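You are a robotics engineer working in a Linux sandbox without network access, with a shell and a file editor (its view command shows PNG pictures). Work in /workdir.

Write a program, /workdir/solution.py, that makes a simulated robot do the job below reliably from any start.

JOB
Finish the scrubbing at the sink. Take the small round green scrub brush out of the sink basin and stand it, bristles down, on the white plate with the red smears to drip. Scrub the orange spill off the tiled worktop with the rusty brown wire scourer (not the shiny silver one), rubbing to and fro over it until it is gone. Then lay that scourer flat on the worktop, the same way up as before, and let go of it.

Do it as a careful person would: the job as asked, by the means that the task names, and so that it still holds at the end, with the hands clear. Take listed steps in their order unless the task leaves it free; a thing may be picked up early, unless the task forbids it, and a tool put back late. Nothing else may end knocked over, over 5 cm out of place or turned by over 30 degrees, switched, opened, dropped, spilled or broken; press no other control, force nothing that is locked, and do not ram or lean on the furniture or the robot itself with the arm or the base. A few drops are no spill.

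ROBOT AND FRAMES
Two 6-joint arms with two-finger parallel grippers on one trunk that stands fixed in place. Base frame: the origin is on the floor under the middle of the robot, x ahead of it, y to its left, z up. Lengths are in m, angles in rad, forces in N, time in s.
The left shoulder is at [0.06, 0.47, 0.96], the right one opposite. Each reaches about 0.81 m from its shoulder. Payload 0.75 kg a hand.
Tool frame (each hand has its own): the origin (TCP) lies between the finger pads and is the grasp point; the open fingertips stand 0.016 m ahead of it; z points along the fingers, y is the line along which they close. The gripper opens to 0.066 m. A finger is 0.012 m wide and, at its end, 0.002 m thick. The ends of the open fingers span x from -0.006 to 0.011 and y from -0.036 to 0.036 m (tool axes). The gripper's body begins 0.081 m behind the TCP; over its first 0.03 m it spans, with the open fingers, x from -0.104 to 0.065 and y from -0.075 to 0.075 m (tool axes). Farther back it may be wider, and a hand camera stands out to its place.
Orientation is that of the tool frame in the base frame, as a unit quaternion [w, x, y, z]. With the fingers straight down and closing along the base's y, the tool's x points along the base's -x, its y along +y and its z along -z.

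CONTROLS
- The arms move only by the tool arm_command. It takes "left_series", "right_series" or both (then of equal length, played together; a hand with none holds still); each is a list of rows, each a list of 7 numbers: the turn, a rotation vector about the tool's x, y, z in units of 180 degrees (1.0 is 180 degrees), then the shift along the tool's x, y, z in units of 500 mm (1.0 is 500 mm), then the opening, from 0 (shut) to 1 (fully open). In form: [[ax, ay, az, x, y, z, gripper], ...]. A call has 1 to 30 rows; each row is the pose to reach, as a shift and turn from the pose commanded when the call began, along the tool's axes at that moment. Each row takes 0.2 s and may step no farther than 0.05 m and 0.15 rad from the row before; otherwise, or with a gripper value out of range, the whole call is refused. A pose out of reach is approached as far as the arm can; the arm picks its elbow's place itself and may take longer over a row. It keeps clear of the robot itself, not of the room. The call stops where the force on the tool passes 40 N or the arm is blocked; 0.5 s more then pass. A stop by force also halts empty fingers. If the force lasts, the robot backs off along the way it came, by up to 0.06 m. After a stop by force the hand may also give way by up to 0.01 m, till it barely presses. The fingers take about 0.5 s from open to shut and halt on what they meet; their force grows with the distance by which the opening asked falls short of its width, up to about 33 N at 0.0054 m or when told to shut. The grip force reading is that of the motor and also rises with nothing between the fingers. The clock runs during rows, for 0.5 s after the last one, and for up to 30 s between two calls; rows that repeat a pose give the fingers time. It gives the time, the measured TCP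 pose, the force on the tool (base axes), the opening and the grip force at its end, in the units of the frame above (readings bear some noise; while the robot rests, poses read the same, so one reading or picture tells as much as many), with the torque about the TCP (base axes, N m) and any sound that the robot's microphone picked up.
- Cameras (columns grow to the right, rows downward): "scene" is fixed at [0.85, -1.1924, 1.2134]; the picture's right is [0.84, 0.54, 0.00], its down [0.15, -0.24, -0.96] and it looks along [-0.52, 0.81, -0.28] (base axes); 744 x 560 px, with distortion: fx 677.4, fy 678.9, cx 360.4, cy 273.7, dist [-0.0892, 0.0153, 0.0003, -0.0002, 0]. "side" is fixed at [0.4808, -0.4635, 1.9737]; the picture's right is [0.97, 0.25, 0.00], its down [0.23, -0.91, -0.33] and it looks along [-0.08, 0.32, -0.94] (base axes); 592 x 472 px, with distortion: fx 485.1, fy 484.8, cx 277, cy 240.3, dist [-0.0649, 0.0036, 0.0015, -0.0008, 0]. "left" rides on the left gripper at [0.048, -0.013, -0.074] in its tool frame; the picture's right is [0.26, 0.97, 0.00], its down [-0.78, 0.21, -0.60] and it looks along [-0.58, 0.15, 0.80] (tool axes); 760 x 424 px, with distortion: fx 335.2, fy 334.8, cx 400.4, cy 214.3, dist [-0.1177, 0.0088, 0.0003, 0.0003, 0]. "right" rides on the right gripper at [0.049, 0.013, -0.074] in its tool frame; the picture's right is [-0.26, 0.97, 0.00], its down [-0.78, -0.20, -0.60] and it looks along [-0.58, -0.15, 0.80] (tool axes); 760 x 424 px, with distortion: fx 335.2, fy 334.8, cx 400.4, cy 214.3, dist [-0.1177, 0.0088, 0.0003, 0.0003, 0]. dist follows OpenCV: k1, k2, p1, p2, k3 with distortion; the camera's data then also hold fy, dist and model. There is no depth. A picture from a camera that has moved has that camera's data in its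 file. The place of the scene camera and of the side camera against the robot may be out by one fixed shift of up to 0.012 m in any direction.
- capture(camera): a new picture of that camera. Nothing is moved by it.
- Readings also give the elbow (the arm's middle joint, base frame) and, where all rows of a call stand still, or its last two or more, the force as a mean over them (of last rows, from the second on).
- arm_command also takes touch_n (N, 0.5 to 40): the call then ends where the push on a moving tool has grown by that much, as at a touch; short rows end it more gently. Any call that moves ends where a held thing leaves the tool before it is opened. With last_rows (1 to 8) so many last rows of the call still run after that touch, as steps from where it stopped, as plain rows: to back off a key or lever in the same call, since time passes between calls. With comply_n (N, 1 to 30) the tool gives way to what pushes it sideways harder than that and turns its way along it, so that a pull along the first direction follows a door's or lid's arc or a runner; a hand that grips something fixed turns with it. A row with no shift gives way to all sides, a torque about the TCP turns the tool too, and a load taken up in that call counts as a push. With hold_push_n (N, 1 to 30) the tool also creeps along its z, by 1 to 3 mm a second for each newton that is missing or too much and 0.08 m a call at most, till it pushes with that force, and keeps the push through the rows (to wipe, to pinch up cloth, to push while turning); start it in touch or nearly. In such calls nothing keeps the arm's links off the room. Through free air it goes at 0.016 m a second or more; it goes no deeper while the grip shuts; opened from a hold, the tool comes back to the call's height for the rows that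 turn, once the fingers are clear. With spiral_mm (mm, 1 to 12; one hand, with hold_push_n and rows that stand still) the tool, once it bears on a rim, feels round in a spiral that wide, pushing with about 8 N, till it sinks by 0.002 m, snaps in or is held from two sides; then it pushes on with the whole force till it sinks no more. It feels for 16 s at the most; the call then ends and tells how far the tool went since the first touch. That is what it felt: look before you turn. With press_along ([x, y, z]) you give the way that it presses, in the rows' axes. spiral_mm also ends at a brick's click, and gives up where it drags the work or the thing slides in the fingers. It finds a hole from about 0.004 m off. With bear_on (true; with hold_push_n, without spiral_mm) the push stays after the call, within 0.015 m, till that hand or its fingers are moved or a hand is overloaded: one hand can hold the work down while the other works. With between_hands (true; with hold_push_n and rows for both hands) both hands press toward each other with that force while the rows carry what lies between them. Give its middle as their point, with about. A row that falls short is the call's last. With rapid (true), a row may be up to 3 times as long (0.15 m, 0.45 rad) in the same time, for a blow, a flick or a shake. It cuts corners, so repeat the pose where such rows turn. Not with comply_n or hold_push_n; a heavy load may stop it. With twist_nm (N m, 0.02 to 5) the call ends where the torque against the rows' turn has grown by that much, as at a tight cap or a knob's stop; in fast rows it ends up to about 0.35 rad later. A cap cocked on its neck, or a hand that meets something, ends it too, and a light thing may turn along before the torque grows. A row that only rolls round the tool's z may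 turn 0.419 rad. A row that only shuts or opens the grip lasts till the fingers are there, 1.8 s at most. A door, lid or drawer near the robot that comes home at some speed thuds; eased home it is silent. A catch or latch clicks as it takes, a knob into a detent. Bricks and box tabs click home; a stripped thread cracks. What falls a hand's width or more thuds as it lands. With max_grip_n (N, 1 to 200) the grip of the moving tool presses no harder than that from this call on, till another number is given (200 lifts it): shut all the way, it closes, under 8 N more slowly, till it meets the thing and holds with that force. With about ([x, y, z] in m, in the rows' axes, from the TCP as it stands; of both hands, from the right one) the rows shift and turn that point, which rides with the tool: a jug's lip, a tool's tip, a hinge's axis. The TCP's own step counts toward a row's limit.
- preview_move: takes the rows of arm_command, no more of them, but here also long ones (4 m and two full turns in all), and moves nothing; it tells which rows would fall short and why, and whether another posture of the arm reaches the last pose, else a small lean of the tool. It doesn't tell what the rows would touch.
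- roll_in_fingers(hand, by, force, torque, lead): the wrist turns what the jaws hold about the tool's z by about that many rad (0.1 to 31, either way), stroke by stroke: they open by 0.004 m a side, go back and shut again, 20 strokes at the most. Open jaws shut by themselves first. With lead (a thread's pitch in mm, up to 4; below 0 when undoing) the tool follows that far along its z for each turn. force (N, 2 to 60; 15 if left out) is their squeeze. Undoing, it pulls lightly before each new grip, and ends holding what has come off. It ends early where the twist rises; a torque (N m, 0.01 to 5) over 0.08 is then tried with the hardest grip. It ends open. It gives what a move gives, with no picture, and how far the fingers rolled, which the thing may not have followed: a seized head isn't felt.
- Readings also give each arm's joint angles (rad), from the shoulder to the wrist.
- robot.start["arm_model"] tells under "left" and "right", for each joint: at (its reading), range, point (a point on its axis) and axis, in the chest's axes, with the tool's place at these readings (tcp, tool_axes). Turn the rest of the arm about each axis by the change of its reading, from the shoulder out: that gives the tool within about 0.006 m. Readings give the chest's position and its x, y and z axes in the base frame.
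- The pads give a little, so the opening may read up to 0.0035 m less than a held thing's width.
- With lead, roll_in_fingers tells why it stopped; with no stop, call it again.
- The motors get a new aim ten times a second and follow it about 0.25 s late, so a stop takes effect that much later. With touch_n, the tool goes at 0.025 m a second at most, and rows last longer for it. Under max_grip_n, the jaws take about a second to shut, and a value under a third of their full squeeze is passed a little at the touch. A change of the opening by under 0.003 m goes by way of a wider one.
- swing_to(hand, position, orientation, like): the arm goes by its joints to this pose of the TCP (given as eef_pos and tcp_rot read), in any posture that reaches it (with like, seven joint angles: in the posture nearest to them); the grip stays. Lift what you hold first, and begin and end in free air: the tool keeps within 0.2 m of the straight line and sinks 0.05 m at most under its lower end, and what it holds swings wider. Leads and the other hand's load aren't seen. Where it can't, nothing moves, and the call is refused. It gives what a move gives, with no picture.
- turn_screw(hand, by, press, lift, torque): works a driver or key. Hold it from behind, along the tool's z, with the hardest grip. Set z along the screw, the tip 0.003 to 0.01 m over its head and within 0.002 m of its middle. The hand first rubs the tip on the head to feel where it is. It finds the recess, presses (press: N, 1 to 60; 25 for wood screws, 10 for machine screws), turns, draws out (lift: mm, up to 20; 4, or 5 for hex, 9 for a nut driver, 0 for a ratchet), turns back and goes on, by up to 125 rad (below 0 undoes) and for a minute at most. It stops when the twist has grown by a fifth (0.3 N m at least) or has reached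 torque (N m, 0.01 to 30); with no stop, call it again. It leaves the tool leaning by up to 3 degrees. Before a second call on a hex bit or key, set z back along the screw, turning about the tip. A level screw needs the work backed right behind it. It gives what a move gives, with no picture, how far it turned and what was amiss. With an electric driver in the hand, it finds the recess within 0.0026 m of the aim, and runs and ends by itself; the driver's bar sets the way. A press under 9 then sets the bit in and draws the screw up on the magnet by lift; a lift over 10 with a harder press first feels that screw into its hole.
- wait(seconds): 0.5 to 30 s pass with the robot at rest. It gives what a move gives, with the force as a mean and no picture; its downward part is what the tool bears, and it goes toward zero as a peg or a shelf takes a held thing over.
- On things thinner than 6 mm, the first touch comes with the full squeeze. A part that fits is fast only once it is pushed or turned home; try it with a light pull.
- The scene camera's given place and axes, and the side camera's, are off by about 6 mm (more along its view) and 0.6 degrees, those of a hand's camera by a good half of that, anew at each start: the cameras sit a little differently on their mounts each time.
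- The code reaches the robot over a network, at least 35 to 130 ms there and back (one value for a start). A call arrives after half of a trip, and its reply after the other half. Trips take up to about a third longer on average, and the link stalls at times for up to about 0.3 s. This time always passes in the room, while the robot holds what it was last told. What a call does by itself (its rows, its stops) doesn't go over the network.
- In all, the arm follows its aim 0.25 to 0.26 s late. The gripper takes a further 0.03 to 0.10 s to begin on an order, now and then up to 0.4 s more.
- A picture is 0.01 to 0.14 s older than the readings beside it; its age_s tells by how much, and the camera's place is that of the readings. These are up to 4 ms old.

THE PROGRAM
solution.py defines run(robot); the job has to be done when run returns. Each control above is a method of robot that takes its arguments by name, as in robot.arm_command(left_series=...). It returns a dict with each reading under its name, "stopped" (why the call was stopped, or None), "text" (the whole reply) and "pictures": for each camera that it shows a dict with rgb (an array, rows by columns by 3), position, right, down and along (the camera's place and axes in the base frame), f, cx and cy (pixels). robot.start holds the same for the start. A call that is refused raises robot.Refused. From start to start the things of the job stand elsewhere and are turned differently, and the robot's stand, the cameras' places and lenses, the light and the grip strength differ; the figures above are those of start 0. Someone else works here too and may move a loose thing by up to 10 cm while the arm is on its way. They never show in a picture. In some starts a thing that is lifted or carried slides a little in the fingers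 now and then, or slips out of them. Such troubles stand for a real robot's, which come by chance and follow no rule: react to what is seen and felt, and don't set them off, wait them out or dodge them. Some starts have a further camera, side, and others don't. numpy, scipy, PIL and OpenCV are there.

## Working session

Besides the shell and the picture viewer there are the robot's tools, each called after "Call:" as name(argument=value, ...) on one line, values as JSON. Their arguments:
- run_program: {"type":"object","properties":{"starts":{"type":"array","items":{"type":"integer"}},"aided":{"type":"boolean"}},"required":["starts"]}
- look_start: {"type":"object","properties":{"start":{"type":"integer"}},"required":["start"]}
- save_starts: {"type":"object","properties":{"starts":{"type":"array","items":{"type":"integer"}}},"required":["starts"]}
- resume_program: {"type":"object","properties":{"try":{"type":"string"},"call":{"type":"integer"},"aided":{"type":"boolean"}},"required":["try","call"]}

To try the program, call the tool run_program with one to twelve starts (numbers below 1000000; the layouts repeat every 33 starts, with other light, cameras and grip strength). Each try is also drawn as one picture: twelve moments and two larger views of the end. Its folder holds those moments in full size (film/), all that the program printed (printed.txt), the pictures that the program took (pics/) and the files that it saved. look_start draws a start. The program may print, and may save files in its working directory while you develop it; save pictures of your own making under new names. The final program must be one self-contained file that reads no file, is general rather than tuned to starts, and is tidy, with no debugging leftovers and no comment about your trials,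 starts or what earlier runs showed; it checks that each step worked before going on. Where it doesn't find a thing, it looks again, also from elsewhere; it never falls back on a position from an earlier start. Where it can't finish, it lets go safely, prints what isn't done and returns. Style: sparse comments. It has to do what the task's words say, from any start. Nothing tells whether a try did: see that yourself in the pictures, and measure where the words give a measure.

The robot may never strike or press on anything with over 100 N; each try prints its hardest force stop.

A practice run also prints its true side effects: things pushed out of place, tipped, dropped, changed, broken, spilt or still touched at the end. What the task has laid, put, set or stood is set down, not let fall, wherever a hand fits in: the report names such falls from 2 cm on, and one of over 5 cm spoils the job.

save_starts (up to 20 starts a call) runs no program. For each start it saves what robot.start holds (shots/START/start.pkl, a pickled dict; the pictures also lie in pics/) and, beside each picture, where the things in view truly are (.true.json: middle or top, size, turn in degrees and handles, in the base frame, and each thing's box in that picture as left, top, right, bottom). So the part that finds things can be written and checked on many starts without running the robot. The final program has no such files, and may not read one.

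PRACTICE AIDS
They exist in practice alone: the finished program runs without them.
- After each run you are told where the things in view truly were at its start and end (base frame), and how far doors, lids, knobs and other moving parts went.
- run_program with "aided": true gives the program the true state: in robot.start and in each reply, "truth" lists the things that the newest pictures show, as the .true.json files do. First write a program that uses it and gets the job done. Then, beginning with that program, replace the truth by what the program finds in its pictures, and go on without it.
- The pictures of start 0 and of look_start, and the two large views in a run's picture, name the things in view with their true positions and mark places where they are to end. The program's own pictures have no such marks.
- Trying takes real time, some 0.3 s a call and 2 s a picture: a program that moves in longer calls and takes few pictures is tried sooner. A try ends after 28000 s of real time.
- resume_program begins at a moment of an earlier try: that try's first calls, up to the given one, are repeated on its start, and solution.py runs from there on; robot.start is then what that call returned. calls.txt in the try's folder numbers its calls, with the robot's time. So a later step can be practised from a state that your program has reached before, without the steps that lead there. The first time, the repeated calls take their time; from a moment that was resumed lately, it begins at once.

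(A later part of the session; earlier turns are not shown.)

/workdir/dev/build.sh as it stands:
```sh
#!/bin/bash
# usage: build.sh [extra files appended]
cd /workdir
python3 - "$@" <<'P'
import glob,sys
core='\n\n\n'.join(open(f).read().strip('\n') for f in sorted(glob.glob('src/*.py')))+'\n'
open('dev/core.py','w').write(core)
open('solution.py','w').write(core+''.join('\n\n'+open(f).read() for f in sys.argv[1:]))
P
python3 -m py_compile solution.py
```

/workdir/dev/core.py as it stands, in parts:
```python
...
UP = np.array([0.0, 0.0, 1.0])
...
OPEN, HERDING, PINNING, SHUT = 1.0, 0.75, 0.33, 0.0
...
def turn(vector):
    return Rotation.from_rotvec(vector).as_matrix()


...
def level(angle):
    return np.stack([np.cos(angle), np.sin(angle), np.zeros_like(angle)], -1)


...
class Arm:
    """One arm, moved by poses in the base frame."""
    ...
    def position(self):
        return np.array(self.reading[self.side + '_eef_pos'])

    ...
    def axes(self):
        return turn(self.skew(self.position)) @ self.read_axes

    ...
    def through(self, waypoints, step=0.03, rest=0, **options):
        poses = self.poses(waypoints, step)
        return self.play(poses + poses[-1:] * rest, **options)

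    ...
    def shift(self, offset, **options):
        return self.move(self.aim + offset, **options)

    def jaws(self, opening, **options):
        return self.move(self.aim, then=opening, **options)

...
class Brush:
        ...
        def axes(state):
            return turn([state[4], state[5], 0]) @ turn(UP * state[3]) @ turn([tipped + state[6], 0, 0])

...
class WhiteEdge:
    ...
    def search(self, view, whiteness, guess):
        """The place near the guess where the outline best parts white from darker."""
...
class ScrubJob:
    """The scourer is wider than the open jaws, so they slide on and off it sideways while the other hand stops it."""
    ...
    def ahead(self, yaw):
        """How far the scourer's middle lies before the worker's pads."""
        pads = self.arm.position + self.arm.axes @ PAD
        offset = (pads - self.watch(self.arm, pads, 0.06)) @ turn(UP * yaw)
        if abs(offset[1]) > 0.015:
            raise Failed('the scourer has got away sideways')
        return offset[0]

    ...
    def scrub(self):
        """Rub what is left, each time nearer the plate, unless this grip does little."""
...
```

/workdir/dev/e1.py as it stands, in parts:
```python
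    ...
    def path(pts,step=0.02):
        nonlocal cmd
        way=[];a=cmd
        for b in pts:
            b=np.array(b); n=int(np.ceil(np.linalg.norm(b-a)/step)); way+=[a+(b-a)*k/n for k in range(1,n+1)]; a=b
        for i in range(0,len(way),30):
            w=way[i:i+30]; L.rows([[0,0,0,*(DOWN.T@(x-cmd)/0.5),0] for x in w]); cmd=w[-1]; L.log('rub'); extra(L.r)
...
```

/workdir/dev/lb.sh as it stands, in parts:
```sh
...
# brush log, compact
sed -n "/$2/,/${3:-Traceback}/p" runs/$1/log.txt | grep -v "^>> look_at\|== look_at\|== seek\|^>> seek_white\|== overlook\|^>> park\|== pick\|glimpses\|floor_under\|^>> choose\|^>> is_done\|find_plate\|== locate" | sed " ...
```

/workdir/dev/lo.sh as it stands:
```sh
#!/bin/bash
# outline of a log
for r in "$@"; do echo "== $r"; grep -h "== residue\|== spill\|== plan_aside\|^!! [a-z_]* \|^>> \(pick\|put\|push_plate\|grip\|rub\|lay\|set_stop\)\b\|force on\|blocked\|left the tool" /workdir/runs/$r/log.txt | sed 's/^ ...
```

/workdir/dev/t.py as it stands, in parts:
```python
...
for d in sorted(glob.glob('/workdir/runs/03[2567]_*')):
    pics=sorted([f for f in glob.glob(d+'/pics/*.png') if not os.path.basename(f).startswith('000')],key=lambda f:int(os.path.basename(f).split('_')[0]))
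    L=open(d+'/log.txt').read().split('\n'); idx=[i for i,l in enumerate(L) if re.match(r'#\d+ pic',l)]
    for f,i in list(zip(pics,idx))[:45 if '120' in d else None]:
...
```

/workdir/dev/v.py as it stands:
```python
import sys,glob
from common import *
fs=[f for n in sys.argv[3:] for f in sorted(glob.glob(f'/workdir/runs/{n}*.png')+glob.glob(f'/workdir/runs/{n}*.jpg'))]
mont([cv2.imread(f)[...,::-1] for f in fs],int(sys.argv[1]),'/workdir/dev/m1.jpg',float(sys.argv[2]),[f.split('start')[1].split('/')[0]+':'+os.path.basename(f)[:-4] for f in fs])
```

```bash
cd /workdir; dev/lo.sh 040_start120 040_start125 040_start126 | sed 's/.*push_plate/pp/'; cat > dev/lr.sh <<'E'
#!/bin/bash
# rub log: lr.sh RUN [nth rub]
awk -v N=${2:-1} '/^>> scrub/{k++; if(k==N){f=1; print p2}} /^>> (lay|seek)/{if(f)exit} f{print} /^#[0-9]* [lr] /{p2=$0}' /workdir/runs/$1/log.txt | grep -v "locate\|== inspect\|>> inspect" | sed "s/('palm scrub[^)]*) //; s/ t[0-9.]* \[/ [/; s/<y\([-0-9]*\) t\([-0-9]*\) l[-0-9]*>/y\1 t\2/; s/F \[[^,]*, [^,]*, \([^]]*\)\]/Fz \1/; s/\b0\././g; s/, / /g; s/ None None//" | cut -c1-120
E
chmod +x dev/lr.sh; dev/lr.sh 040_start124; echo; dev/lr.sh 040_start125; echo; dev/lr.sh 040_start120
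```

```text
== 040_start120
pp[.581 -.076]; R3352h0 [.001 -.001]; grip; set_stop; rub0.034; A [.465 -.161]; R1027h560 [.028 -.010]; A [.299 -.085]; R563h40 [.030 .008]; rub0.029; A [.403 -.159]; R434h40 [.025 .011]; A [.463 -.159]; R505h127 [.022 .014]; lay; R433h267 [.022 .024]; grip; set_stop; rub0.034; !! the scourer is not in the fingers; lay; R5h0 [.065 -.027]; 
== 040_start125
pp[.575 .226]; R3312h0 [.000 -.001]; grip; #104 l STOP(force on); set_stop; !! the scourer is not in the fingers; #170 l STOP(left the tool); R3095h722 [.000 -.000]; grip; set_stop; rub0.034; #239 l STOP(force on); A [.473 .344]; R0h0 ; lay; R0h0 ; 
== 040_start126
pp[.572 .219]; R3482h0 [.001 .001]; grip; set_stop; rub0.034; A [.472 .342]; R658h0 [-.027 -.033]; rub0.029; A [.427 .236]; R517h0 [-.040 -.025]; lay; #218 r STOP(force on); R505h0 [-.039 -.027]; grip; set_stop; rub0.034; A [.292 .278]; R0h0 ; lay; R0h0 ; 
#153 l n1 [.341 .2333 .9262] y68 t-0 lag [.8 -.5 3.7] Fz -.5 w .0222 17.0 {'then': .0 'max_grip_n': 20} 
>> scrub
#154 r n10 [.2771 -.0691 1.1226] y67 t12 lag [-5.1 3.8 -3.0] Fz -11.4 w .0659 .2  
#155 pic right ('worn rusty' [.335 .213 .923])
>> rub .034
#156 l n21 [.3067 .1661 .9228] y-51 t1 lag [1.9 4.6 4.0] Fz 3.0 w .0196 19.2  
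#158 l n32 [.311 .1655 .9223] y-51 t1 lag [6.2 4.0 6.0] Fz 6.0 w .0196 19.0  
#159 l n1 [.3202 .1511 .9228] y-51 t0 lag [-1.3 2.6 3.5] Fz .4 w .0192 18.6  
#161 l n32 [.3261 .1525 .9218] y-51 t1 lag [4.6 4.0 5.0] Fz 6.5 w .0196 19.4  
#162 l n2 [.3484 .1456 .9226] y-48 t0 lag [-2.0 -.6 2.3] Fz .5 w .0192 19.4  
#163 l n28 [.3559 .1497 .9222] y-48 t1 lag [5.5 3.5 4.4] Fz 5.9 w .0192 19.1  
#164 l n1 [.3649 .136 .9224] y-48 t0 lag [.7 5.1 1.5] Fz -.9 w .0192 18.9  
#165 l n28 [.3682 .1344 .9225] y-48 t0 lag [4.0 3.5 4.1] Fz 3.5 w .0192 18.8  
#166 l n1 [.3695 .1111 .9228] y-50 t0 lag [1.7 4.3 1.6] Fz .3 w .0192 19.0  
#167 l n24 [.3713 .109 .9231] y-50 t0 lag [3.5 2.2 4.4] Fz 1.6 w .0189 18.1  
#168 l n2 [.37 .0828 .9255] y-52 t0 lag [2.8 3.0 4.6] Fz -.8 w .0115 18.1  
!! rub the scourer is not in the fingers
!! scrub the scourer is not in the fingers
>> let_go

#233 l n1 [.3386 .27 .9235] y64 t0 lag [-.5 1.2 -4.0] Fz -1.0 w .0316 13.6 {'then': .0 'max_grip_n': 20} 
>> scrub
#234 r n10 [.2927 -.0276 1.1208] y68 t10 lag [2.2 4.0 -4.8] Fz -15.5 w .0659 .0  
#235 pic right ('worn rusty' [.336 .266 .925])
>> rub .034
#236 l n18 [.3093 .2157 .9192] y-46 t1 lag [6.8 6.2 .8] Fz 5.3 w .0238 18.1  
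#238 l n32 [.3186 .2242 .9194] y-46 t1 lag [16.1 14.7 3.5] Fz 15.3 w .0162 19.6  
#239 l n1 [.316 .206 .9191] y-47 t-1 lag [-.2 13.5 -.3] Fz 6.5 w .0186 21.6  stopped in row 1 (left hand): the force on 
#241 l n36 [.3187 .1973 .9204] y-47 t1 lag [2.5 4.8 3.5] Fz 1.5 w .0186 20.8  
#242 l n2 [.3446 .1948 .9233] y-44 t1 lag [-2.4 2.5 2.9] Fz .9 w .0184 21.6  
#244 l n32 [.3503 .1976 .9208] y-44 t1 lag [3.3 5.3 2.9] Fz 2.3 w .0184 20.9  
#245 l n1 [.3643 .185 .9239] y-44 t0 lag [-1.9 4.2 2.5] Fz -2.4 w .0184 20.7  
#247 l n32 [.3674 .1846 .9224] y-43 t0 lag [1.2 3.8 3.5] Fz 4.4 w .0184 21.2  
#248 l n1 [.3708 .159 .9248] y-45 t0 lag [.1 4.5 3.4] Fz 1.0 w .0184 20.8  
#249 l n24 [.3714 .1579 .9224] y-45 t1 lag [.7 3.4 3.5] Fz 1.3 w .0184 20.4  
#250 l n2 [.3693 .1299 .9242] y-48 t0 lag [-1.7 5.0 2.8] Fz -3.2 w .0184 20.5  
#251 l n20 [.3726 .1285 .9222] y-48 t1 lag [1.6 3.6 3.3] Fz 1.4 w .0184 20.9  
#252 l n2 [.3985 .1262 .9241] y-46 t0 lag [-2.7 2.7 2.5] Fz -2.1 w .0184 21.2  
#253 l n16 [.4027 .1278 .9221] y-45 t0 lag [1.5 4.3 3.0] Fz 1.5 w .0184 20.6  
#254 l n5 [.3114 .2025 .9253] y-48 t0 lag [2.5 2.2 3.4] Fz -.5 w .0184 20.5  
#255 l n1 [.3151 .1979 .9254] y-47 t1 lag [-.6 4.9 3.5] Fz -2.2 w .0184 20.4  
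#257 l n32 [.3178 .1949 .9231] y-47 t1 lag [2.1 1.9 3.7] Fz .2 w .0184 20.4  
#258 l n6 [.4552 .158 .925] y-39 t0 lag [-4.5 3.0 3.8] Fz -2.6 w .0184 20.6  
#259 l n24 [.4588 .1596 .923] y-38 t0 lag [-.9 4.6 4.3] Fz -2.3 w .0184 19.7  
   == plan_aside [.4733 .3448 .9205]
#260 l n8 [.4733 .3447 .9229] y-17 t0 lag [-.0 -.1 2.3] Fz .0 w .0181 20.4  
#261 r n1 [.2937 -.0275 1.1206] y68 t10 lag [3.2 4.1 -5.0] Fz .1 w .0659 .0  
#262 pic right ('worn rusty' [.466 .347 .93])
   == residue 0 hidden 0 
>> let_go

#120 r n1 [.3662 -.0045 .9198] y-46 t-0 lag [-2.7 3.6 .9] Fz -.6 w .0321 13.6 {'then': .0 'max_grip_n': 20} 
>> scrub
#121 l n12 [.3605 .1481 1.1056] y-80 t12 lag [-3.3 1.8 3.8] Fz -9.9 w .066 .0  
#122 pic left ('worn rusty' [.356 .0 .923])
>> rub .034
#123 r n18 [.3631 -.1538 .9187] y45 t1 lag [-5.2 7.0 .9] Fz 2.1 w .026 18.3  
#124 r n1 [.3667 -.1522 .9189] y45 t1 lag [-6.7 3.5 1.1] Fz .1 w .026 17.7  
#125 r n8 [.3732 -.1575 .9188] y44 t1 lag [-.2 -1.8 3.5] Fz 4.4 w .024 18.4  
#126 r n5 [.2995 -.074 .9188] y58 t1 lag [-2.7 1.6 .0] Fz -.5 w .0229 17.8  
#127 r n12 [.3086 -.078 .9192] y57 t1 lag [6.4 -2.4 2.9] Fz 5.7 w .0176 18.8  
#128 r n4 [.3623 -.1272 .9186] y48 t0 lag [-6.3 7.5 -1.2] Fz .9 w .0183 20.7  
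#129 r n1 [.3667 -.1267 .9192] y47 t0 lag [-6.7 2.7 -.6] Fz -.6 w .0183 21.2  
#130 r n12 [.3712 -.1274 .9191] y47 t1 lag [-2.2 2.0 1.8] Fz 2.5 w .0183 20.7  
#131 r n4 [.3035 -.0548 .9198] y59 t0 lag [-3.7 1.6 -1.0] Fz .3 w .0183 20.1  
#133 r n32 [.3043 -.0533 .919] y59 t0 lag [-2.9 3.1 .7] Fz .1 w .018 20.2  
#134 r n1 [.3114 -.038 .9202] y59 t0 lag [-3.8 1.0 -1.6] Fz -.4 w .018 19.8  
#136 r n32 [.3126 -.0365 .9188] y59 t0 lag [-2.6 2.5 -.5] Fz 1.5 w .018 19.3  
#137 r n1 [.322 -.0221 .922] y59 t1 lag [-6.5 2.7 -.8] Fz -2.9 w .018 19.3  
#138 r n28 [.3258 -.0221 .919] y59 t0 lag [-2.7 2.7 -1.3] Fz 4.5 w .018 19.8  
#139 r n1 [.3343 -.0069 .9232] y58 t0 lag [-4.0 1.6 -.6] Fz -4.4 w .018 19.9  
#140 r n24 [.3361 -.0065 .9193] y59 t0 lag [-2.2 2.0 -2.0] Fz 2.7 w .018 19.8  
#141 r n1 [.3463 .0092 .9235] y59 t0 lag [-5.7 3.7 -1.3] Fz -4.4 w .018 20.1  
#142 r n20 [.3495 .0079 .9199] y58 t0 lag [-2.5 2.4 -2.4] Fz 3.9 w .018 19.2  
#143 r n1 [.3691 .0145 .9256] y57 t4 lag [-6.6 1.5 -.2] Fz -3.6 w .018 20.0  
#144 r n16 [.3739 .0152 .9196] y57 t3 lag [-1.8 2.2 -3.7] Fz -2.7 w .0178 19.5  
#145 r n6 [.2986 -.1054 .9254] y56 t-0 lag [-2.9 4.5 -1.4] Fz -.3 w .0178 19.6  
#146 r n1 [.3005 -.1022 .9265] y56 t0 lag [-4.5 1.3 -.3] Fz -2.7 w .0178 19.8  
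#148 r n36 [.3025 -.1002 .9219] y56 t0 lag [-2.5 3.3 -2.4] Fz -.7 w .0178 19.1  
#149 r n7 [.4547 -.1455 .9243] y39 t0 lag [-6.3 4.0 -2.4] Fz -3.6 w .0178 18.9  
#150 r n24 [.4547 -.1426 .9187] y39 t-0 lag [-6.3 6.9 -5.5] Fz 1.4 w .0176 18.4  
   == plan_aside [.4653 -.1613 .9205]
#151 r n1 [.4603 -.1566 .9218] y38 t-0 lag [-5.0 4.7 -5.9] Fz -2.9 w .0176 18.7  
#152 l n1 [.3629 .1483 1.1032] y-80 t12 lag [-.9 2.0 1.4] Fz -5.7 w .066 .0  
#153 pic left ('worn rusty' [.446 -.167 .939])
   == residue 1027 hidden 560 [.0289 -.0107]
   == plan_aside [.2993 -.0855 .9205]
#154 r n7 [.2976 -.0822 .9254] y58 t0 lag [-1.7 3.3 -2.3] Fz 1.0 w .0176 18.6  
#155 l n1 [.3631 .1482 1.1035] y-80 t12 lag [-.7 1.9 1.7] Fz -4.0 w .066 .1  
#156 pic left ('worn rusty' [.284 -.096 .942])
   == residue 563 hidden 40 [.0303 .0085]
>> rub .029
#157 r n4 [.3635 -.1365 .9241] y47 t-0 lag [-5.1 6.2 -3.6] Fz -.4 w .0176 19.0  
#158 r n1 [.3674 -.1348 .9272] y47 t0 lag [-6.0 2.7 -.5] Fz -2.8 w .0176 18.8  
#159 r n12 [.3707 -.1351 .9238] y46 t0 lag [-2.7 2.4 -1.4] Fz .6 w .0176 18.4  
#160 r n1 [.3818 -.1205 .9251] y46 t0 lag [-4.6 .4 -.6] Fz -3.0 w .0176 18.8  
#161 r n16 [.3835 -.1194 .9221] y46 t0 lag [-2.9 1.5 -1.1] Fz .9 w .0176 18.3  
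#162 r n3 [.3493 -.0648 .9241] y54 t0 lag [-3.5 1.2 -1.3] Fz -4.7 w .0176 19.0  
#163 r n8 [.3498 -.0634 .9237] y54 t0 lag [-3.0 2.6 .8] Fz .1 w .0176 18.5  
#164 r n3 [.3983 -.1178 .9193] y45 t-0 lag [-5.5 4.6 -4.2] Fz .9 w .0176 18.8  
#165 r n1 [.4044 -.1124 .9229] y45 t0 lag [-6.5 2.9 -.6] Fz -3.4 w .0176 18.4  
#166 r n12 [.4097 -.1148 .9187] y45 t0 lag [-1.2 .5 -2.3] Fz 1.5 w .0176 18.9  
#167 r n4 [.3435 -.0341 .9235] y56 t0 lag [-2.7 1.8 -1.0] Fz .8 w .0176 17.9  
#168 r n28 [.3439 -.0344 .9202] y56 t0 lag [-2.3 1.5 -1.8] Fz 3.5 w .0176 18.6  
#169 r n1 [.3539 -.018 .9244] y56 t0 lag [-5.7 1.6 -1.1] Fz -5.1 w .0176 18.7  
#170 r n20 [.3566 -.0187 .9188] y56 t-0 lag [-3.0 .9 -4.2] Fz -2.2 w .0176 18.8  
#171 r n1 [.3776 -.0084 .9254] y55 t0 lag [-6.7 2.6 -1.1] Fz -5.9 w .0176 18.3  
#172 r n16 [.3814 -.0086 .9211] y55 t0 lag [-2.9 2.4 -2.9] Fz 3.8 w .0176 18.0  
#173 r n1 [.3942 .0036 .9233] y54 t5 lag [-7.9 1.6 -3.9] Fz -3.1 w .0176 18.4  
#174 r n12 [.3984 .0042 .9207] y54 t5 lag [-3.7 2.2 -4.0] Fz -3.7 w .0176 17.9  
#175 r n6 [.3634 -.1372 .9254] y47 t0 lag [-4.8 5.6 -2.8] Fz -1.2 w .0176 18.1  
#176 r n1 [.366 -.1352 .9274] y47 t0 lag [-7.0 2.3 -.8] Fz -2.3 w .0176 18.6  
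#177 r n20 [.3691 -.137 .9238] y46 t0 lag [-3.9 .5 -1.9] Fz -3.5 w .0176 18.1  
#178 r n4 [.4643 -.152 .9242] y38 t0 lag [-6.7 3.5 -2.0] Fz -4.1 w .0176 18.6  
#179 r n24 [.4647 -.1478 .9189] y38 t0 lag [-6.3 7.7 -4.8] Fz 2.6 w .0167 18.9  
   == plan_aside [.4035 -.1596 .9205]
#180 r n3 [.4021 -.157 .9222] y42 t0 lag [-1.4 2.6 -5.0] Fz .0 w .0167 18.4  
#181 l n1 [.3642 .1478 1.1032] y-80 t12 lag [.4 1.5 1.4] Fz -.5 w .066 .1  
#182 pic left ('worn rusty' [.387 -.169 .94])
   == residue 434 hidden 40 [.0258 .0115]
   == plan_aside [.4635 -.1596 .9205]
#183 r n3 [.4565 -.1567 .9249] y38 t0 lag [-7.0 2.9 -2.3] Fz -5.4 w .0167 18.8  
#184 l n1 [.3642 .1478 1.1031] y-80 t12 lag [.4 1.5 1.3] Fz .7 w .066 .1  
#185 pic left ('worn rusty' [.444 -.167 .943])
   == residue 505 hidden 127 [.0229 .0148]
>> let_go
```

```bash
cd /workdir; cat > dev/lg.sh <<'E'
#!/bin/bash
# lg.sh RUN from-regex to-regex [nth]
awk -v A="$2" -v B="$3" -v N=${4:-1} 'f && $0~B{exit} $0~A{k++; if(k==N)f=1} f' /workdir/runs/$1/log.txt | grep -v "locate\|== inspect\|>> inspect\|>> ahead\|== look_at\|== advance" | sed "s/('palm scrub[^)]*) //; s/ t[0-9.]* \[/ [/; s/<y\([-0-9]*\) t\([-0-9]*\) l[-0-9]*>/y\1 t\2/; s/F \[[^,]*, [^,]*, \([^]]*\)\]/Fz \1/; s/\b0\././g; s/, / /g; s/ None None//; s/('worn rusty' /S/; s/ *== find_scourer /f/; s/ *== ahead /A/; s/ w .066[0-9]* [.0-9]*//; s/ w .0659 [.0-9]*//; s/ .9205//" | cut -c1-120 | awk '/^#[0-9]* pic/{sub(/^#[0-9]* pic /,""); printf " | %s", $0; next} /^[fA][-.0-9\[N]/{printf " %s", $0; next} {printf "\n%s", $0}' | sed 's/  */ /g'; echo
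E
chmod +x dev/lg.sh; dev/lg.sh 040_start124 ">> set_stop" ">> scrub"; dev/lg.sh 040_start124 ">> let_go" ">> look_at"; dev/lg.sh 040_start125 ">> set_stop" ">> look_at"
```

```text
>> set_stop 1.192 | left S[.338 .236 .92]) f[.3365 .2407] A.02816
#102 r n23 [.3047 .1484 .9607] y68 t54 lag [-.6 -1.7 -7.4] Fz -2.0 | right S[.338 .236 .92])
 == sight_scourer [.337 .2408]
>> lower_tips [.3167 .1897] .016
#104 r n2 [.3151 .1786 .9503] y68 t54 lag [2.4 -1.2 -6.3] Fz -.9 w .0215 .0 {'then': .33} 
#105 r n2 [.3162 .1811 .9376] y68 t54 lag [3.5 1.3 -.2] Fz 5.6 w .0215 .0 
#106 r n1 [.3162 .1815 .9315] y68 t54 lag [3.5 1.7 -.3] Fz 6.3 w .0215 .0 
>> slide 1.192
>> advance 1.192 .0045 | left S[.338 .236 .92]) f[.3364 .2406] A.02834
#108 l n4 [.3452 .2525 .9254] y68 t-0 lag [-1.3 2.9 2.9] Fz -2.4 | left S[.338 .231 .92]) f[.3365 .2369] A.0147
#110 l n3 [.3409 .2396 .9251] y68 t-0 lag [-.5 2.8 2.6] Fz -2.1 | left S[.335 .221 .92]) f[.3337 .2273] A.01108
#112 l n3 [.3379 .2307 .9245] y68 t0 lag [.5 4.0 2.0] Fz -3.4 | left S[.333 .219 .92]) f[.3314 .2262] A.003605
#114 l n1 [.336 .2264 .9239] y68 t0 lag [.5 4.3 1.4] Fz -3.5 | left S[.332 .218 .92]) f[.3305 .2259] A-.0004934
#116 l n1 [.3336 .223 .9242] y68 t1 lag [-.5 4.6 1.7] Fz -2.7 | left S[.331 .218 .92]) f[.3299 .2258] A-.004228
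#118 l n1 [.3322 .2199 .9237] y68 t1 lag [-.4 5.2 1.2] Fz -2.6 | left S[.33 .217 .92]) f[.3291 .2253] A-.006894
#120 l n3 [.3442 .2411 .9267] y68 t0 lag [.5 -1.5 4.2] Fz .2 | left S[.337 .221 .921]) f[.3365 .2269] A.01302
>> advance 1.192 .009 | left S[.337 .221 .921]) f[.3365 .2268] A.01311
#123 l n3 [.3392 .2338 .9262] y68 t0 lag [.1 2.8 3.7] Fz -2.1 | left S[.334 .219 .921]) f[.3333 .2266] A.005864
#125 l n2 [.3379 .2301 .9241] y68 t0 lag [1.3 5.3 1.6] Fz -4.0 | left S[.333 .218 .92]) f[.3321 .2261] A.00289
#127 l n1 [.3351 .2258 .9235] y68 t0 lag [.1 5.0 1.0] Fz -3.2 | left S[.332 .218 .921]) f[.3305 .2263] A-.001813
#129 l n1 [.3336 .222 .9231] y68 t0 lag [.1 5.0 .6] Fz -3.0 | left S[.331 .217 .92]) f[.3298 .2257] A-.005048
#131 l n1 [.3315 .2189 .9239] y68 t0 lag [-.5 5.6 1.4] Fz -2.9 | left S[.33 .217 .921]) f[.329 .2265] A-.009128
#133 l n3 [.3444 .2396 .9267] y68 t-0 lag [1.3 -1.6 4.2] Fz 1.7 | left S[.337 .22 .921]) f[.3365 .2262] A.0124
>> advance 1.192 .014 | left S[.337 .22 .921]) f[.3364 .2259] A.01264
#136 l n3 [.3394 .2329 .9265] y68 t0 lag [.7 3.0 4.0] Fz .4 | left S[.335 .219 .921]) f[.3333 .2269] A.004784
#138 l n2 [.3371 .2285 .9239] y68 t0 lag [.6 4.0 1.4] Fz -3.4 | left S[.333 .218 .921]) f[.3316 .227] A.0004258
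#140 l n1 [.3355 .226 .9239] y68 t0 lag [.5 5.2 1.4] Fz -2.2 | left S[.332 .218 .921]) f[.3309 .2265] A-.001797
#142 l n1 [.334 .2218 .9234] y68 t0 lag [.5 4.7 .9] Fz -2.7 | left S[.331 .217 .921]) f[.3303 .2263] A-.005831
#144 l n1 [.3323 .2186 .9234] y68 t0 lag [.2 5.2 .9] Fz -2.9 | left S[.33 .216 .921]) f[.3294 .2265] A-.009294
#146 l n1 [.3312 .2157 .9234] y68 t0 lag [.6 6.0 .9] Fz -2.6 | left S[.329 .216 .921]) f[.329 .2257] A-.01144
#148 l n1 [.329 .2116 .9236] y68 t0 lag [-.1 5.7 1.1] Fz -2.7 | left S[.328 .215 .921]) f[.3269 .2264] A-.016
#150 l n3 [.3414 .2325 .9265] y68 t-0 lag [1.2 -1.3 4.0] Fz .4 | left S[.336 .219 .921]) f[.335 .2278] A.003701
#152 r n5 [.2959 .1351 .9603] y68 t53 lag [1.7 1.8 -11.5] Fz -1.6 {'then': 1.0} 
#153 l n1 [.341 .2333 .9262] y68 t-0 lag [.8 -.5 3.7] Fz -.5 w .0222 17.0 {'then': .0 'max_grip_n': 20} 

>> let_go
>> lay
#169 l n24 [.3453 .1609 .9258] y21 t0 lag [16.3 -50.7 4.9] Fz -2.8 w .0007 .1 stopped in row 17 (left hand): the held t
#170 l n1 [.3445 .1598 .9264] y21 t0 lag [-.8 -1.1 .6] Fz -2.8 w .0655 .0 {'then': 1.0} 
#171 l n9 [.3454 .157 .9278] y67 t-26 lag [.1 -3.9 2.0] Fz -1.3 w .0655 .1 
#172 r n9 [.3191 .0939 .9852] y68 t54 lag [-1.7 -2.5 -.4] Fz -.2 
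#173 r n1 [.3197 .0957 .9857] y68 t54 lag [-1.1 -.7 .1] Fz .9 w .0215 .2 {'then': .33} 
>> lower_tips [.3432 .1528 .973] .026
#174 r n2 [.3398 .1415 .9672] y68 t55 lag [.5 -1.3 .6] Fz -2.6 w .0215 .0 {'then': .33} 
#175 r n1 [.3383 .1445 .961] y68 t54 lag [-.5 .4 .1] Fz -.7 w .0215 .1 
#176 r n2 [.3391 .1473 .9472] y68 t55 lag [.3 3.2 5.7] Fz 6.0 w .0215 .1 
#177 r n1 [.3398 .1482 .9406] y69 t55 lag [1.0 4.1 4.8] Fz 6.1 w .0215 .1 
#178 l n7 [.3553 .1908 .9948] y68 t-26 lag [-2.9 -2.4 -3.0] Fz -8.8 w .0655 .0 
#179 l n1 [.3596 .2033 1.0205] y68 t-26 lag [-3.4 -2.1 -4.3] Fz -8.3 w .0655 .1 
#180 r n5 [.3324 .1302 .9792] y69 t54 lag [1.0 4.6 -6.6] Fz -3.1 w .0215 .1 
#181 r n3 [.3066 .0739 1.0119] y68 t54 lag [-2.6 4.1 -3.9] Fz -.2 {'then': 1.0} | left S[.252 .308 .017]) fNone
 == let_go [.329 .2116 .9236]
>> seek ([.329 .2116 .9236])

>> set_stop 1.222 | left S[.323 .254 .921]) f[.3242 .2564] A.03282
#126 r n23 [.2901 .1629 .9728] y70 t55 lag [-1.5 -3.5 4.7] Fz -2.4 | right S[.323 .254 .921])
 == sight_scourer [.3232 .2569]
>> lower_tips [.3044 .2052] .016
#128 r n2 [.3003 .1935 .961] y70 t55 lag [-.4 -1.7 4.4] Fz -2.9 w .0216 .1 {'then': .33} 
#129 r n1 [.301 .1951 .9512] y70 t54 lag [-.1 -1.7 4.1] Fz -.4 w .0216 .2 
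#130 r n2 [.3024 .1994 .9379] y70 t55 lag [1.3 2.6 10.4] Fz 6.9 w .0216 .1 
#131 r n1 [.3023 .1997 .9321] y70 t55 lag [1.2 2.9 11.0] Fz 4.6 w .0216 .1 
>> slide 1.222
>> advance 1.222 .0045 | left S[.323 .254 .921]) f[.3243 .2564] A.03282
#133 l n4 [.3312 .274 .9216] y70 t0 lag [1.1 2.7 .4] Fz -2.9 | left S[.321 .249 .921]) f[.3222 .2527] A.02004
#135 l n1 [.3304 .273 .9219] y70 t0 lag [.3 1.7 -1.9] Fz -5.2 
#136 l n1 [.3306 .2731 .9241] y70 t0 lag [.5 1.8 -2.0] Fz -7.5 
#137 l n4 [.3253 .2586 .9254] y70 t0 lag [1.4 4.3 -.7] Fz -1.5 | left S[.317 .238 .921]) f[.3191 .2432] A.01359
#139 l n3 [.3228 .249 .9257] y70 t1 lag [3.3 6.8 -.4] Fz -2.6 | left S[.316 .234 .921]) f[.318 .2397] A.007354
#141 l n2 [.3194 .242 .9257] y70 t1 lag [2.6 7.2 -.4] Fz -2.5 | left S[.316 .235 .92]) f[.3185 .2403] A-.001109
#143 l n1 [.3185 .2389 .9256] y70 t1 lag [3.0 7.8 -.5] Fz -1.8 | left S[.315 .233 .92]) f[.3185 .2393] A-.003407
#145 l n1 [.3177 .2353 .9252] y70 t1 lag [3.6 8.0 -.9] Fz -1.7 | left S[.315 .233 .92]) f[.3189 .2388] A-.006653
#147 l n3 [.326 .2553 .9272] y70 t1 lag [1.6 -.2 1.1] Fz -.2 | left S[.32 .242 .921]) f[.3217 .2464] A.006834
>> advance 1.222 .009 | left S[.32 .242 .921]) f[.3219 .2464] A.006751
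#150 l n2 [.3243 .2515 .9271] y70 t0 lag [2.5 2.9 1.0] Fz .9 | left S[.319 .239 .921]) f[.3215 .2442] A.004786
#152 l n2 [.3227 .2481 .9264] y70 t0 lag [2.9 5.0 .3] Fz -2.3 | left S[.318 .237 .921]) f[.3206 .2425] A.002962
#154 l n1 [.3205 .2449 .9255] y70 t0 lag [2.2 5.9 -.6] Fz -1.3 | left S[.317 .236 .92]) f[.3198 .241] A.0009354
#156 l n1 [.3195 .2415 .9251] y70 t1 lag [2.5 6.3 -1.0] Fz -.5 | left S[.316 .235 .92]) f[.3198 .2403] A-.001965
#158 l n1 [.3184 .2386 .9251] y70 t0 lag [2.8 7.1 -1.0] Fz -3.1 | left S[.316 .234 .92]) f[.3193 .2397] A-.004316
#160 l n1 [.318 .2357 .9246] y70 t1 lag [3.8 8.0 -1.5] Fz -1.9 | left S[.315 .233 .92]) f[.3189 .2388] A-.006218
#162 l n1 [.3136 .2285 .9249] y70 t0 lag [.7 4.6 -1.2] Fz .2 | left S[.324 .249 .921]) f[.3281 .2562] A-.03395
#164 l n3 [.3244 .2501 .927] y70 t0 lag [1.3 -2.0 .9] Fz -.8 | left S[.331 .267 .921]) f[.3346 .2744] A-.02936
#166 r n5 [.2867 .1516 .9615] y70 t54 lag [2.7 1.8 .4] Fz -3.7 w .0656 .1 {'then': 1.0} 
#167 l n1 [.325 .2511 .9267] y70 t0 lag [1.9 -1.0 2.3] Fz -1.6 
#168 l n1 [.3248 .2517 .9255] y70 t0 lag [1.7 -.4 2.7] Fz 2.8 
#169 l n1 [.3249 .2516 .9255] y70 t0 lag [1.8 -.5 2.7] Fz 2.4 w .0027 6.2 {'then': .0 'max_grip_n': 20} 
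!! grip the scourer is not in the fingers
>> let_go
#170 l n4 [.3238 .2531 .969] y70 t0 lag [.7 1.0 -13.8] Fz 5.8 w .0 25.1 stopped in row 4 (left hand): the held thing le
#171 l n1 [.3234 .2529 .9675] y70 t0 lag [-.4 -.2 -1.5] Fz -1.6 {'then': 1.0} 
 == let_go [.3234 .2529 .9675]
>> seek ([.3234 .2529 .9675])
```

```bash
cd /workdir; cat > dev/ws.py <<'E'
"""grip statistics per scrub"""
import re,glob,sys,numpy as np
for d in [d for n in sys.argv[1:] for d in sorted(glob.glob(f'/workdir/runs/{n}*'))]:
    L=open(d+'/log.txt').read().split('\n')
    pat=re.compile(r'#\d+ ([lr]) n(\d+) t\S+ (\[.*?\]) <y(\S+) .*?lag (\[.*?\]) F (\[.*?\]) w (\S+) (\S+)')
    for i,l in enumerate(L):
        if "'max_grip_n': 2" in l and '200' not in l.split('max_grip_n')[1] or re.search(r"'max_grip_n': 1\d\}",l):
            m=pat.match(l); h=m.group(1); p=np.array(eval(m.group(3))); yaw=np.radians(float(m.group(4)))
            seat=[float(x.split()[-1]) for x in L[:i] if '== ahead' in x][-1]
            j=max(k for k in range(i) if L[k].startswith('>> land')); lv=min(eval(pat.match(x).group(3))[2] for x in L[j+1:j+9] if pat.match(x))
            ws=[];off=[];fz=[];q=p;y=yaw
            for x in L[i+1:]:
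                if x.startswith(('>> lay','>> seek')): break
                k=pat.match(x)
                if k and k.group(1)==h:
                    q=np.array(eval(k.group(3))); y=np.radians(float(k.group(4)))
                    if int(k.group(2))>=8: ws.append(round(float(k.group(7))*1e3)); fz.append('%.0f/%.0f'%((q[2]-lv)*1e3,eval(k.group(6))[2]))
                t=re.search(r"'worn rusty', (\[[^]]*\])",x)
                if t:
                    e=np.array(eval(t.group(1)))-q; off.append('(%.0f %.0f %.0f)'%(-1e3*(e[0]*np.cos(y)+e[1]*np.sin(y)),1e3*(-e[0]*np.sin(y)+e[1]*np.cos(y)),1e3*e[2]))
            print(d[14:].replace('_start',':'),h,'seat %.0f h %.0f w %.0f F%.0f'%(seat*1e3,(p[2]-lv)*1e3,float(m.group(7))*1e3,float(m.group(8))),*ws[:4],'..',*ws[-1:],'| dz/Fz',*fz[:4],'|',*off[:1],*off[-1:])
E
python3 dev/ws.py 035 036 037 040
```

```text
035:102 r seat -6 h 4 w 30 F16 27 27 27 27 .. 24 | dz/Fz 2/2 1/3 2/2 2/2 | (-1 -0 -3) (1 -1 -4)
035:102 r seat -2 h 6 w 27 F17 .. | dz/Fz | (3 0 -3) (3 0 -3)
035:109 l seat -1 h 7 w 35 F13 28 26 26 26 .. 26 | dz/Fz 2/-0 1/13 1/0 1/6 | (8 -1 -4) (13 1 -1)
035:110 r seat -7 h 8 w 30 F15 29 29 29 29 .. 29 | dz/Fz 2/-0 3/0 1/4 0/5 | (-5 -2 1) (1 -3 -3)
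035:110 r seat -2 h 5 w 30 F15 .. | dz/Fz | (-1 -2 -2) (-1 -2 -2)
035:8 l seat 1 h 5 w 34 F12 27 26 25 25 .. 25 | dz/Fz 2/0 1/2 1/0 1/4 | (5 1 -2) (12 5 -2)
036:111 l seat 6 h 5 w 32 F14 25 25 25 25 .. 25 | dz/Fz 3/-0 1/2 1/1 2/1 | (14 -1 -3) (13 -2 -0)
036:112 r seat -3 h 6 w 34 F14 28 26 26 26 .. 26 | dz/Fz -0/0 -0/3 -0/4 -0/1 | (4 -0 3) (6 1 1)
036:113 l seat -0 h 6 w 35 F13 29 29 29 28 .. 28 | dz/Fz 3/-0 2/7 2/6 3/5 | (6 -0 -5) (14 4 -2)
036:114 l seat -10 h 5 w 34 F13 30 28 28 28 .. 28 | dz/Fz 0/0 -1/2 -1/1 -0/0 | (-2 1 2) (-4 -1 2)
036:115 l seat -3 h 7 w 31 F14 26 26 26 26 .. 26 | dz/Fz 3/5 1/4 1/6 2/5 | (3 1 -4) (3 -1 -4)
036:116 l seat 3 h 6 w 31 F15 30 29 29 29 .. 29 | dz/Fz 3/-0 1/5 2/4 2/-0 | (5 0 -4) (13 3 -3)
036:118 r seat 6 h 4 w 24 F17 22 21 21 21 .. 20 | dz/Fz 1/2 0/1 0/0 2/6 | (12 -2 4) (17 -1 5)
037:114 l seat -3 h 6 w 32 F15 31 28 27 28 .. 28 | dz/Fz 0/-3 -1/4 -0/6 -0/4 | (5 0 0) (4 -2 0)
037:117 r seat 2 h 12 w 34 F13 27 27 27 27 .. 24 | dz/Fz 2/0 0/4 1/3 2/1 | (6 -3 2) (13 -2 1)
037:119 l seat 2 h 7 w 33 F13 26 25 25 25 .. 24 | dz/Fz 2/-0 1/7 1/2 1/0 | (9 -0 -6) (12 0 -2)
037:120 r seat 1 h 7 w 33 F13 28 27 27 27 .. 25 | dz/Fz 6/3 5/4 4/5 3/5 | (9 -6 -4) (18 2 -4)
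037:121 l seat 3 h 7 w 32 F12 24 22 23 23 .. 22 | dz/Fz 3/-0 1/7 1/2 1/2 | (14 -2 2) (14 -2 2)
037:121 l seat -8 h 7 w 31 F14 26 24 24 24 .. 24 | dz/Fz 4/-2 1/0 1/5 2/-1 | (2 -2 0) (-3 -1 -1)
037:122 l seat 3 h 8 w 35 F13 28 25 25 25 .. 25 | dz/Fz 2/0 1/5 1/4 1/-2 | (6 -1 1) (10 -0 2)
040:120 r seat -16 h 1 w 32 F14 26 24 18 18 .. 17 | dz/Fz 0/2 0/4 1/6 1/2 | (10 -4 3) (16 -0 18)
040:120 r seat -9 h 6 w 31 F12 24 23 22 21 .. 12 | dz/Fz 4/-0 4/-4 4/-2 3/1 | (17 -6 0) (17 -6 0)
040:123 l seat -2 h 6 w 29 F16 27 27 27 27 .. 25 | dz/Fz 2/-1 1/3 1/-0 2/2 | (17 1 -6) (7 -11 -6)
040:124 l seat 4 h 7 w 22 F17 20 20 20 19 .. 19 | dz/Fz 3/3 3/6 2/6 3/6 | (21 -2 -3) (21 -2 -3)
040:125 l seat -29 h 6 w 3 F6 .. | dz/Fz |
040:125 l seat -7 h 4 w 32 F14 24 16 19 18 .. 18 | dz/Fz -0/5 0/15 1/2 1/2 | (5 1 2) (8 0 7)
040:126 l seat -2 h 5 w 28 F17 24 20 24 24 .. 24 | dz/Fz 1/2 1/14 0/7 0/5 | (3 1 2) (12 5 3)
040:126 l seat 0 h 6 w 28 F17 25 21 23 25 .. 24 | dz/Fz 0/7 0/13 0/10 0/8 | (4 2 -2) (13 6 -2)
040:127 r seat 5 h 12 w 33 F14 29 29 27 26 .. 25 | dz/Fz 1/-0 0/2 0/3 0/10 | (-3 -2 0) (22 -13 -1)
```

```bash
cd /workdir; cat > dev/ej.py <<'E'
import re,glob,sys,numpy as np
pat=re.compile(r'#\d+ ([lr]) n(\d+) t\S+ (\[.*?\]) <y(\S+) .*?lag (\[.*?\]) F (\[.*?\]) w (\S+) (\S+)')
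for d in sorted(glob.glob('/workdir/runs/0*')):
    try: L=open(d+'/log.txt').read().split('\n')
    except: continue
    w={'l':[.066],'r':[.066]}; scr=False
    for i,l in enumerate(L):
        if 'find_scourer' in l or '>> grip' in l: scr=True
        m=pat.match(l)
        if not m: continue
        h=m.group(1); x=float(m.group(7))
        if scr and x<0.014 and w[h][-1]>=0.014 or scr and x<0.004<=w[h][-1]:
            t=next((re.search(r"'worn rusty', (\[[^]]*\])",y).group(1) for y in L[i:] if 'worn rusty' in y),None)
            print(d[14:],l.split()[0],h,'n'+m.group(2),[round(a*1e3) for a in w[h][-3:]],round(x*1e3),m.group(3),'y',m.group(4),'->',t,'LEFT' if 'held thing' in l else '')
        w[h].append(x)
E
python3 dev/ej.py; dev/lg.sh 040_start120 ">> advance" ">> scrub" 1; dev/lr.sh 040_start120 2 | tail -12
```

```text
010_start9 #28 l n10 [32, 24, 18] 0 [0.382, 0.247, 0.9704] y -34 -> None LEFT
011_start9 #11 l n1 [66, 66, 66] 7 [0.3771, 0.2943, 0.9355] y 58 -> [0.385, 0.3, 0.917] 
011_start9 #13 l n3 [66, 66, 7] 0 [0.3726, 0.2993, 0.9605] y 58 -> [0.411, 0.291, 0.921] LEFT
011_start9 #31 l n3 [66, 66, 20] 2 [0.4358, 0.2804, 0.955] y 59 -> [0.445, 0.282, 0.925] 
011_start9 #51 l n3 [66, 66, 18] 6 [0.4726, 0.2405, 0.9486] y 58 -> [0.476, 0.243, 0.924] 
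011_start9 #77 l n1 [66, 66, 66] 0 [0.4766, 0.2709, 0.9312] y 58 -> [0.507, 0.299, 0.921] 
013_start14 #19 l n12 [50, 50, 41] 2 [0.3908, 0.236, 0.9619] y 56 -> [0.387, 0.245, 0.929] 
013_start14 #48 l n12 [38, 34, 20] 0 [0.334, 0.2781, 0.9668] y 56 -> [0.288, 0.304, 0.92] LEFT
013_start9 #25 l n4 [55, 44, 28] 0 [0.3793, 0.2943, 0.9429] y 59 -> [0.398, 0.37, 0.92] 
013_start9 #54 l n4 [38, 33, 15] 14 [0.3986, 0.3666, 0.946] y 59 -> [0.397, 0.375, 0.921] 
013_start9 #57 l n16 [15, 14, 9] 4 [0.3983, 0.3685, 0.9401] y 59 -> [0.394, 0.387, 0.924] 
016_start22 #19 l n30 [66, 17, 14] 0 [0.4151, 0.2429, 0.92] y -56 -> None LEFT
016_start9 #21 l n31 [66, 15, 15] 2 [0.3566, 0.0597, 0.9328] y 18 -> None 
022_start22 #20 l n18 [66, 18, 17] 0 [0.4317, 0.3076, 0.9418] y -80 -> None LEFT
022_start32 #16 l n1 [66, 66, 66] 2 [0.3916, 0.1681, 0.9516] y -90 -> [0.405, 0.163, 0.922] 
022_start4 #20 l n14 [66, 27, 25] 0 [0.3604, 0.3038, 0.9488] y -27 -> None LEFT
022_start9 #18 l n1 [66, 66, 66] 14 [0.3764, 0.2921, 0.9197] y -90 -> [0.376, 0.286, 0.938] 
023_start9 #32 l n1 [66, 66, 66] 0 [0.3772, 0.1466, 0.9268] y 55 -> [0.334, 0.114, 0.921] 
024_start32 #46 r n1 [66, 66, 66] 12 [0.3049, 0.0213, 0.9335] y -42 -> [0.289, 0.039, 0.937] 
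024_start9 #43 l n16 [19, 19, 19] 11 [0.364, 0.1886, 0.9198] y -22 -> None 
032_start109 #121 l n12 [66, 20, 15] 14 [0.3324, 0.1908, 0.9196] y -47 -> [0.371, 0.236, 0.94] 
032_start109 #123 l n16 [15, 14, 14] 13 [0.3353, 0.1684, 0.9195] y -49 -> [0.371, 0.236, 0.94] 
032_start110 #149 r n12 [17, 17, 16] 10 [0.3604, -0.1308, 0.9206] y 50 -> [-0.173, -0.626, 0.017] 
037_start121 #151 l n7 [23, 23, 22] 11 [0.3073, 0.11, 0.927] y -56 -> [0.305, 0.103, 0.92] 
040_start120 #269 r n12 [20, 18, 15] 12 [0.4008, 0.0111, 0.9233] y 54 -> [0.296, 0.065, 0.92] 
040_start120 #272 r n16 [12, 12, 10] 0 [0.3355, 0.0269, 0.9238] y -45 -> [0.296, 0.065, 0.92] 
040_start124 #168 l n2 [19, 19, 19] 12 [0.37, 0.0828, 0.9255] y -52 -> [0.252, 0.308, 0.017] 
040_start124 #169 l n24 [19, 19, 12] 1 [0.3453, 0.1609, 0.9258] y 21 -> [0.252, 0.308, 0.017] LEFT
040_start125 #169 l n1 [66, 66, 66] 3 [0.3249, 0.2516, 0.9255] y 70 -> [0.337, 0.282, 0.921] 

>> advance -.8032 .0045 | right S[.357 -.003 .92]) f[.3591 -.0033] A.02651
#101 r n4 [.3701 -.0098 .9244] y-46 t1 lag [1.6 -.3 -5.1] Fz -5.4 | right S[.348 .005 .92]) f[.3509 .0032] A.01964
#103 r n4 [.3607 .0007 .9245] y-46 t1 lag [4.5 -2.5 -5.0] Fz -5.3 | right S[.342 .011 .92]) f[.3456 .0091] A.01355
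#105 r n3 [.3521 .0098 .9244] y-46 t1 lag [4.8 -2.7 -5.1] Fz -5.4 | right S[.34 .011 .921]) f[.3448 .0098] A.002063
#107 r n1 [.3508 .0106 .9248] y-46 t1 lag [6.3 -4.8 -4.7] Fz -6.5 out of reach
#108 r n3 [.3487 .0125 .9179] y-46 t-13 lag [-2.1 1.9 -6.9] Fz 2.8 
#109 r n1 [.3478 .0118 .9181] y-46 t-13 lag [-3.0 1.2 -11.8] Fz -6.5 
#110 r n1 [.3474 .0112 .923] y-46 t-13 lag [-3.4 .6 -11.9] Fz -8.7 | right S[.34 .012 .926]) f[.3431 .008] A-.002224
#112 r n1 [.3468 .0139 .9303] y-46 t-13 lag [-1.2 .4 -4.6] Fz -7.4 | right S[.339 .015 .934]) f[.3434 .0062] A-.006101
#114 r n3 [.3657 -.0053 .9353] y-46 t-0 lag [-3.2 2.8 .4] Fz -6.6 | right S[.355 -.001 .933]) f[.3685 -.0201] A-.01557
#116 l n5 [.2891 .0829 .967] y-46 t55 lag [.8 -2.0 7.1] Fz -4.9 {'then': 1.0} 
#117 r n1 [.3665 -.0046 .9307] y-46 t-0 lag [-2.4 3.5 4.6] Fz 7.0 
#118 r n1 [.3666 -.0042 .9269] y-46 t-0 lag [-2.3 3.9 5.9] Fz 6.8 
#119 r n1 [.3667 -.0043 .9228] y-46 t-0 lag [-2.2 3.8 3.9] Fz 6.0 
#120 r n1 [.3662 -.0045 .9198] y-46 t-0 lag [-2.7 3.6 .9] Fz -.6 w .0321 13.6 {'then': .0 'max_grip_n': 20} 
#263 r n24 [.3272 -.0033 .9225] y60 t0 lag [-6.7 4.1 -1.2] Fz -1.8 w .0218 17.0  
#264 r n1 [.3362 .0112 .9252] y60 t0 lag [-10.3 6.1 -.2] Fz -5.7 w .0209 17.5  
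#265 r n20 [.3398 .0099 .9211] y59 t0 lag [-6.7 4.8 -1.8] Fz 1.4 w .0209 17.2  
#266 r n1 [.3568 .0203 .9257] y58 t3 lag [-10.4 7.7 -.3] Fz 4.6 w .02 17.2  
#267 r n16 [.3611 .0159 .9214] y58 t2 lag [-6.1 3.3 -2.1] Fz -5.1 w .0178 18.8  
#268 r n2 [.3964 .0137 .9235] y55 t8 lag [-11.3 7.9 -2.8] Fz -.5 w .0154 18.0  
#269 r n12 [.4008 .0111 .9233] y54 t7 lag [-6.9 5.3 -.5] Fz 4.3 w .0121 18.2  
#270 r n7 [.4508 -.144 .9208] y39 t-0 lag [-8.4 9.8 -3.9] Fz 1.5 w .0121 16.8  
#271 r n1 [.4579 -.1404 .9231] y39 t0 lag [-9.1 7.1 -1.6] Fz -4.0 w .0101 17.5  
!! rub the scourer is not in the fingers
!! scrub the scourer is not in the fingers
>> let_go
```

```bash
cd /workdir; cat > dev/pn.py <<'E'
"""picture files of log call numbers: pn.py RUN n..."""
import sys,glob,os,re
d='/workdir/runs/'+sys.argv[1]
pics=sorted([f for f in glob.glob(d+'/pics/*.png') if not os.path.basename(f).startswith('000')],key=lambda f:int(os.path.basename(f).split('_')[0]))
ns=[l.split()[0][1:] for l in open(d+'/log.txt') if re.match(r'#\d+ pic',l)]
print(*[pics[ns.index(n)][14:-4] for n in sys.argv[2:]])
E
cd dev; python3 v.py 3 0.46 $(python3 pn.py 040_start124 107 119 121 149 151) $(python3 pn.py 040_start125 146 148 161 163)
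```

```text
(no output)
```

View /workdir/dev/m1.jpg

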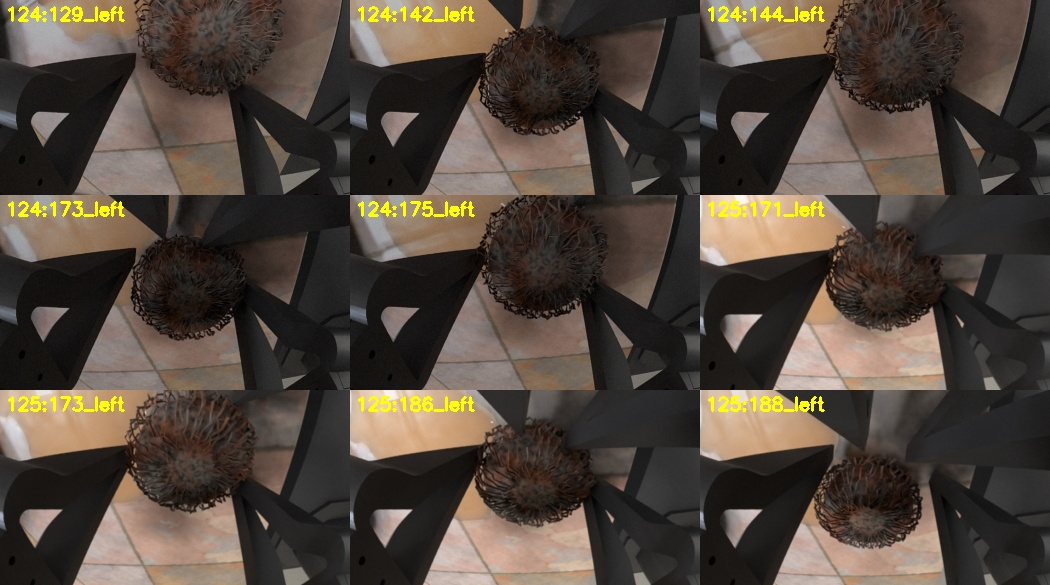

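```bash
cd /workdir; cat > dev/e11.py <<'E'
class _K: pass
def _setup(robot):
    k = _K(); k.left, k.right = Arm(robot, 'left'), Arm(robot, 'right')
    k.worker, k.helper = (k.left, k.right) if k.left.width > k.right.width else (k.right, k.left)
    k.helper.opening = PINNING if k.helper.width < 0.05 else OPEN
    k.spill = _K(); k.spill.first_plate = None
    job = ScrubJob(k); arm = k.worker
    job.levels[arm] = 0.9195
    yaw = np.arctan2(-arm.axes[1, 0], -arm.axes[0, 0])
    def show(name):
        t = [t['centre'] for t in robot.capture(camera=arm.side)['truth'] if 'rusty' in t['name']]
        e = (arm.position - t[0]) @ turn(UP * yaw) * 1000 if t else np.zeros(3)
        try: a = job.ahead(yaw) * 1000
        except Failed: a = np.nan
        print(name, 'tcp %.0f z%.0f' % (arm.position @ level(yaw) * 1000, arm.position[2] * 1000), 'true', e.round().astype(int), 'A %.0f' % a, 'w %.0f' % (arm.width * 1000), end=' | ')
    return job, arm, k.helper, yaw, show
E
cat > dev/e12.py <<'E'
def _run(robot):
    job, arm, helper, yaw, show = _setup(robot); back = level(yaw); side = level(yaw + np.pi / 2)
    show('start')
    helper.shift(-0.025 * back, step=0.005); show('helper back')
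    helper.shift(0.025 * back, step=0.005); show('helper in')
    p = arm.aim
    arm.through([(p + s * 0.008 * side, arm.aim_axes) for s in (1, -1, 1, -1, 0)], 0.004); show('wiggle')
    helper.shift(-0.025 * back, step=0.005); show('helper back')
    helper.shift(0.025 * back, step=0.005); show('helper in')
    ax = arm.aim_axes
    arm.through([(p, turn(UP * s * 0.3) @ ax) for s in (1, -1, 1, -1, 0)], 0.004); show('yaw')
    helper.shift(-0.025 * back, step=0.005); show('helper back')
    arm.jaws(SHUT, max_grip_n=20); show('shut')
    arm.jaws(OPEN); show('open')
E
dev/build.sh dev/dbg.py dev/e11.py dev/e12.py
```

```text
(no output)
```

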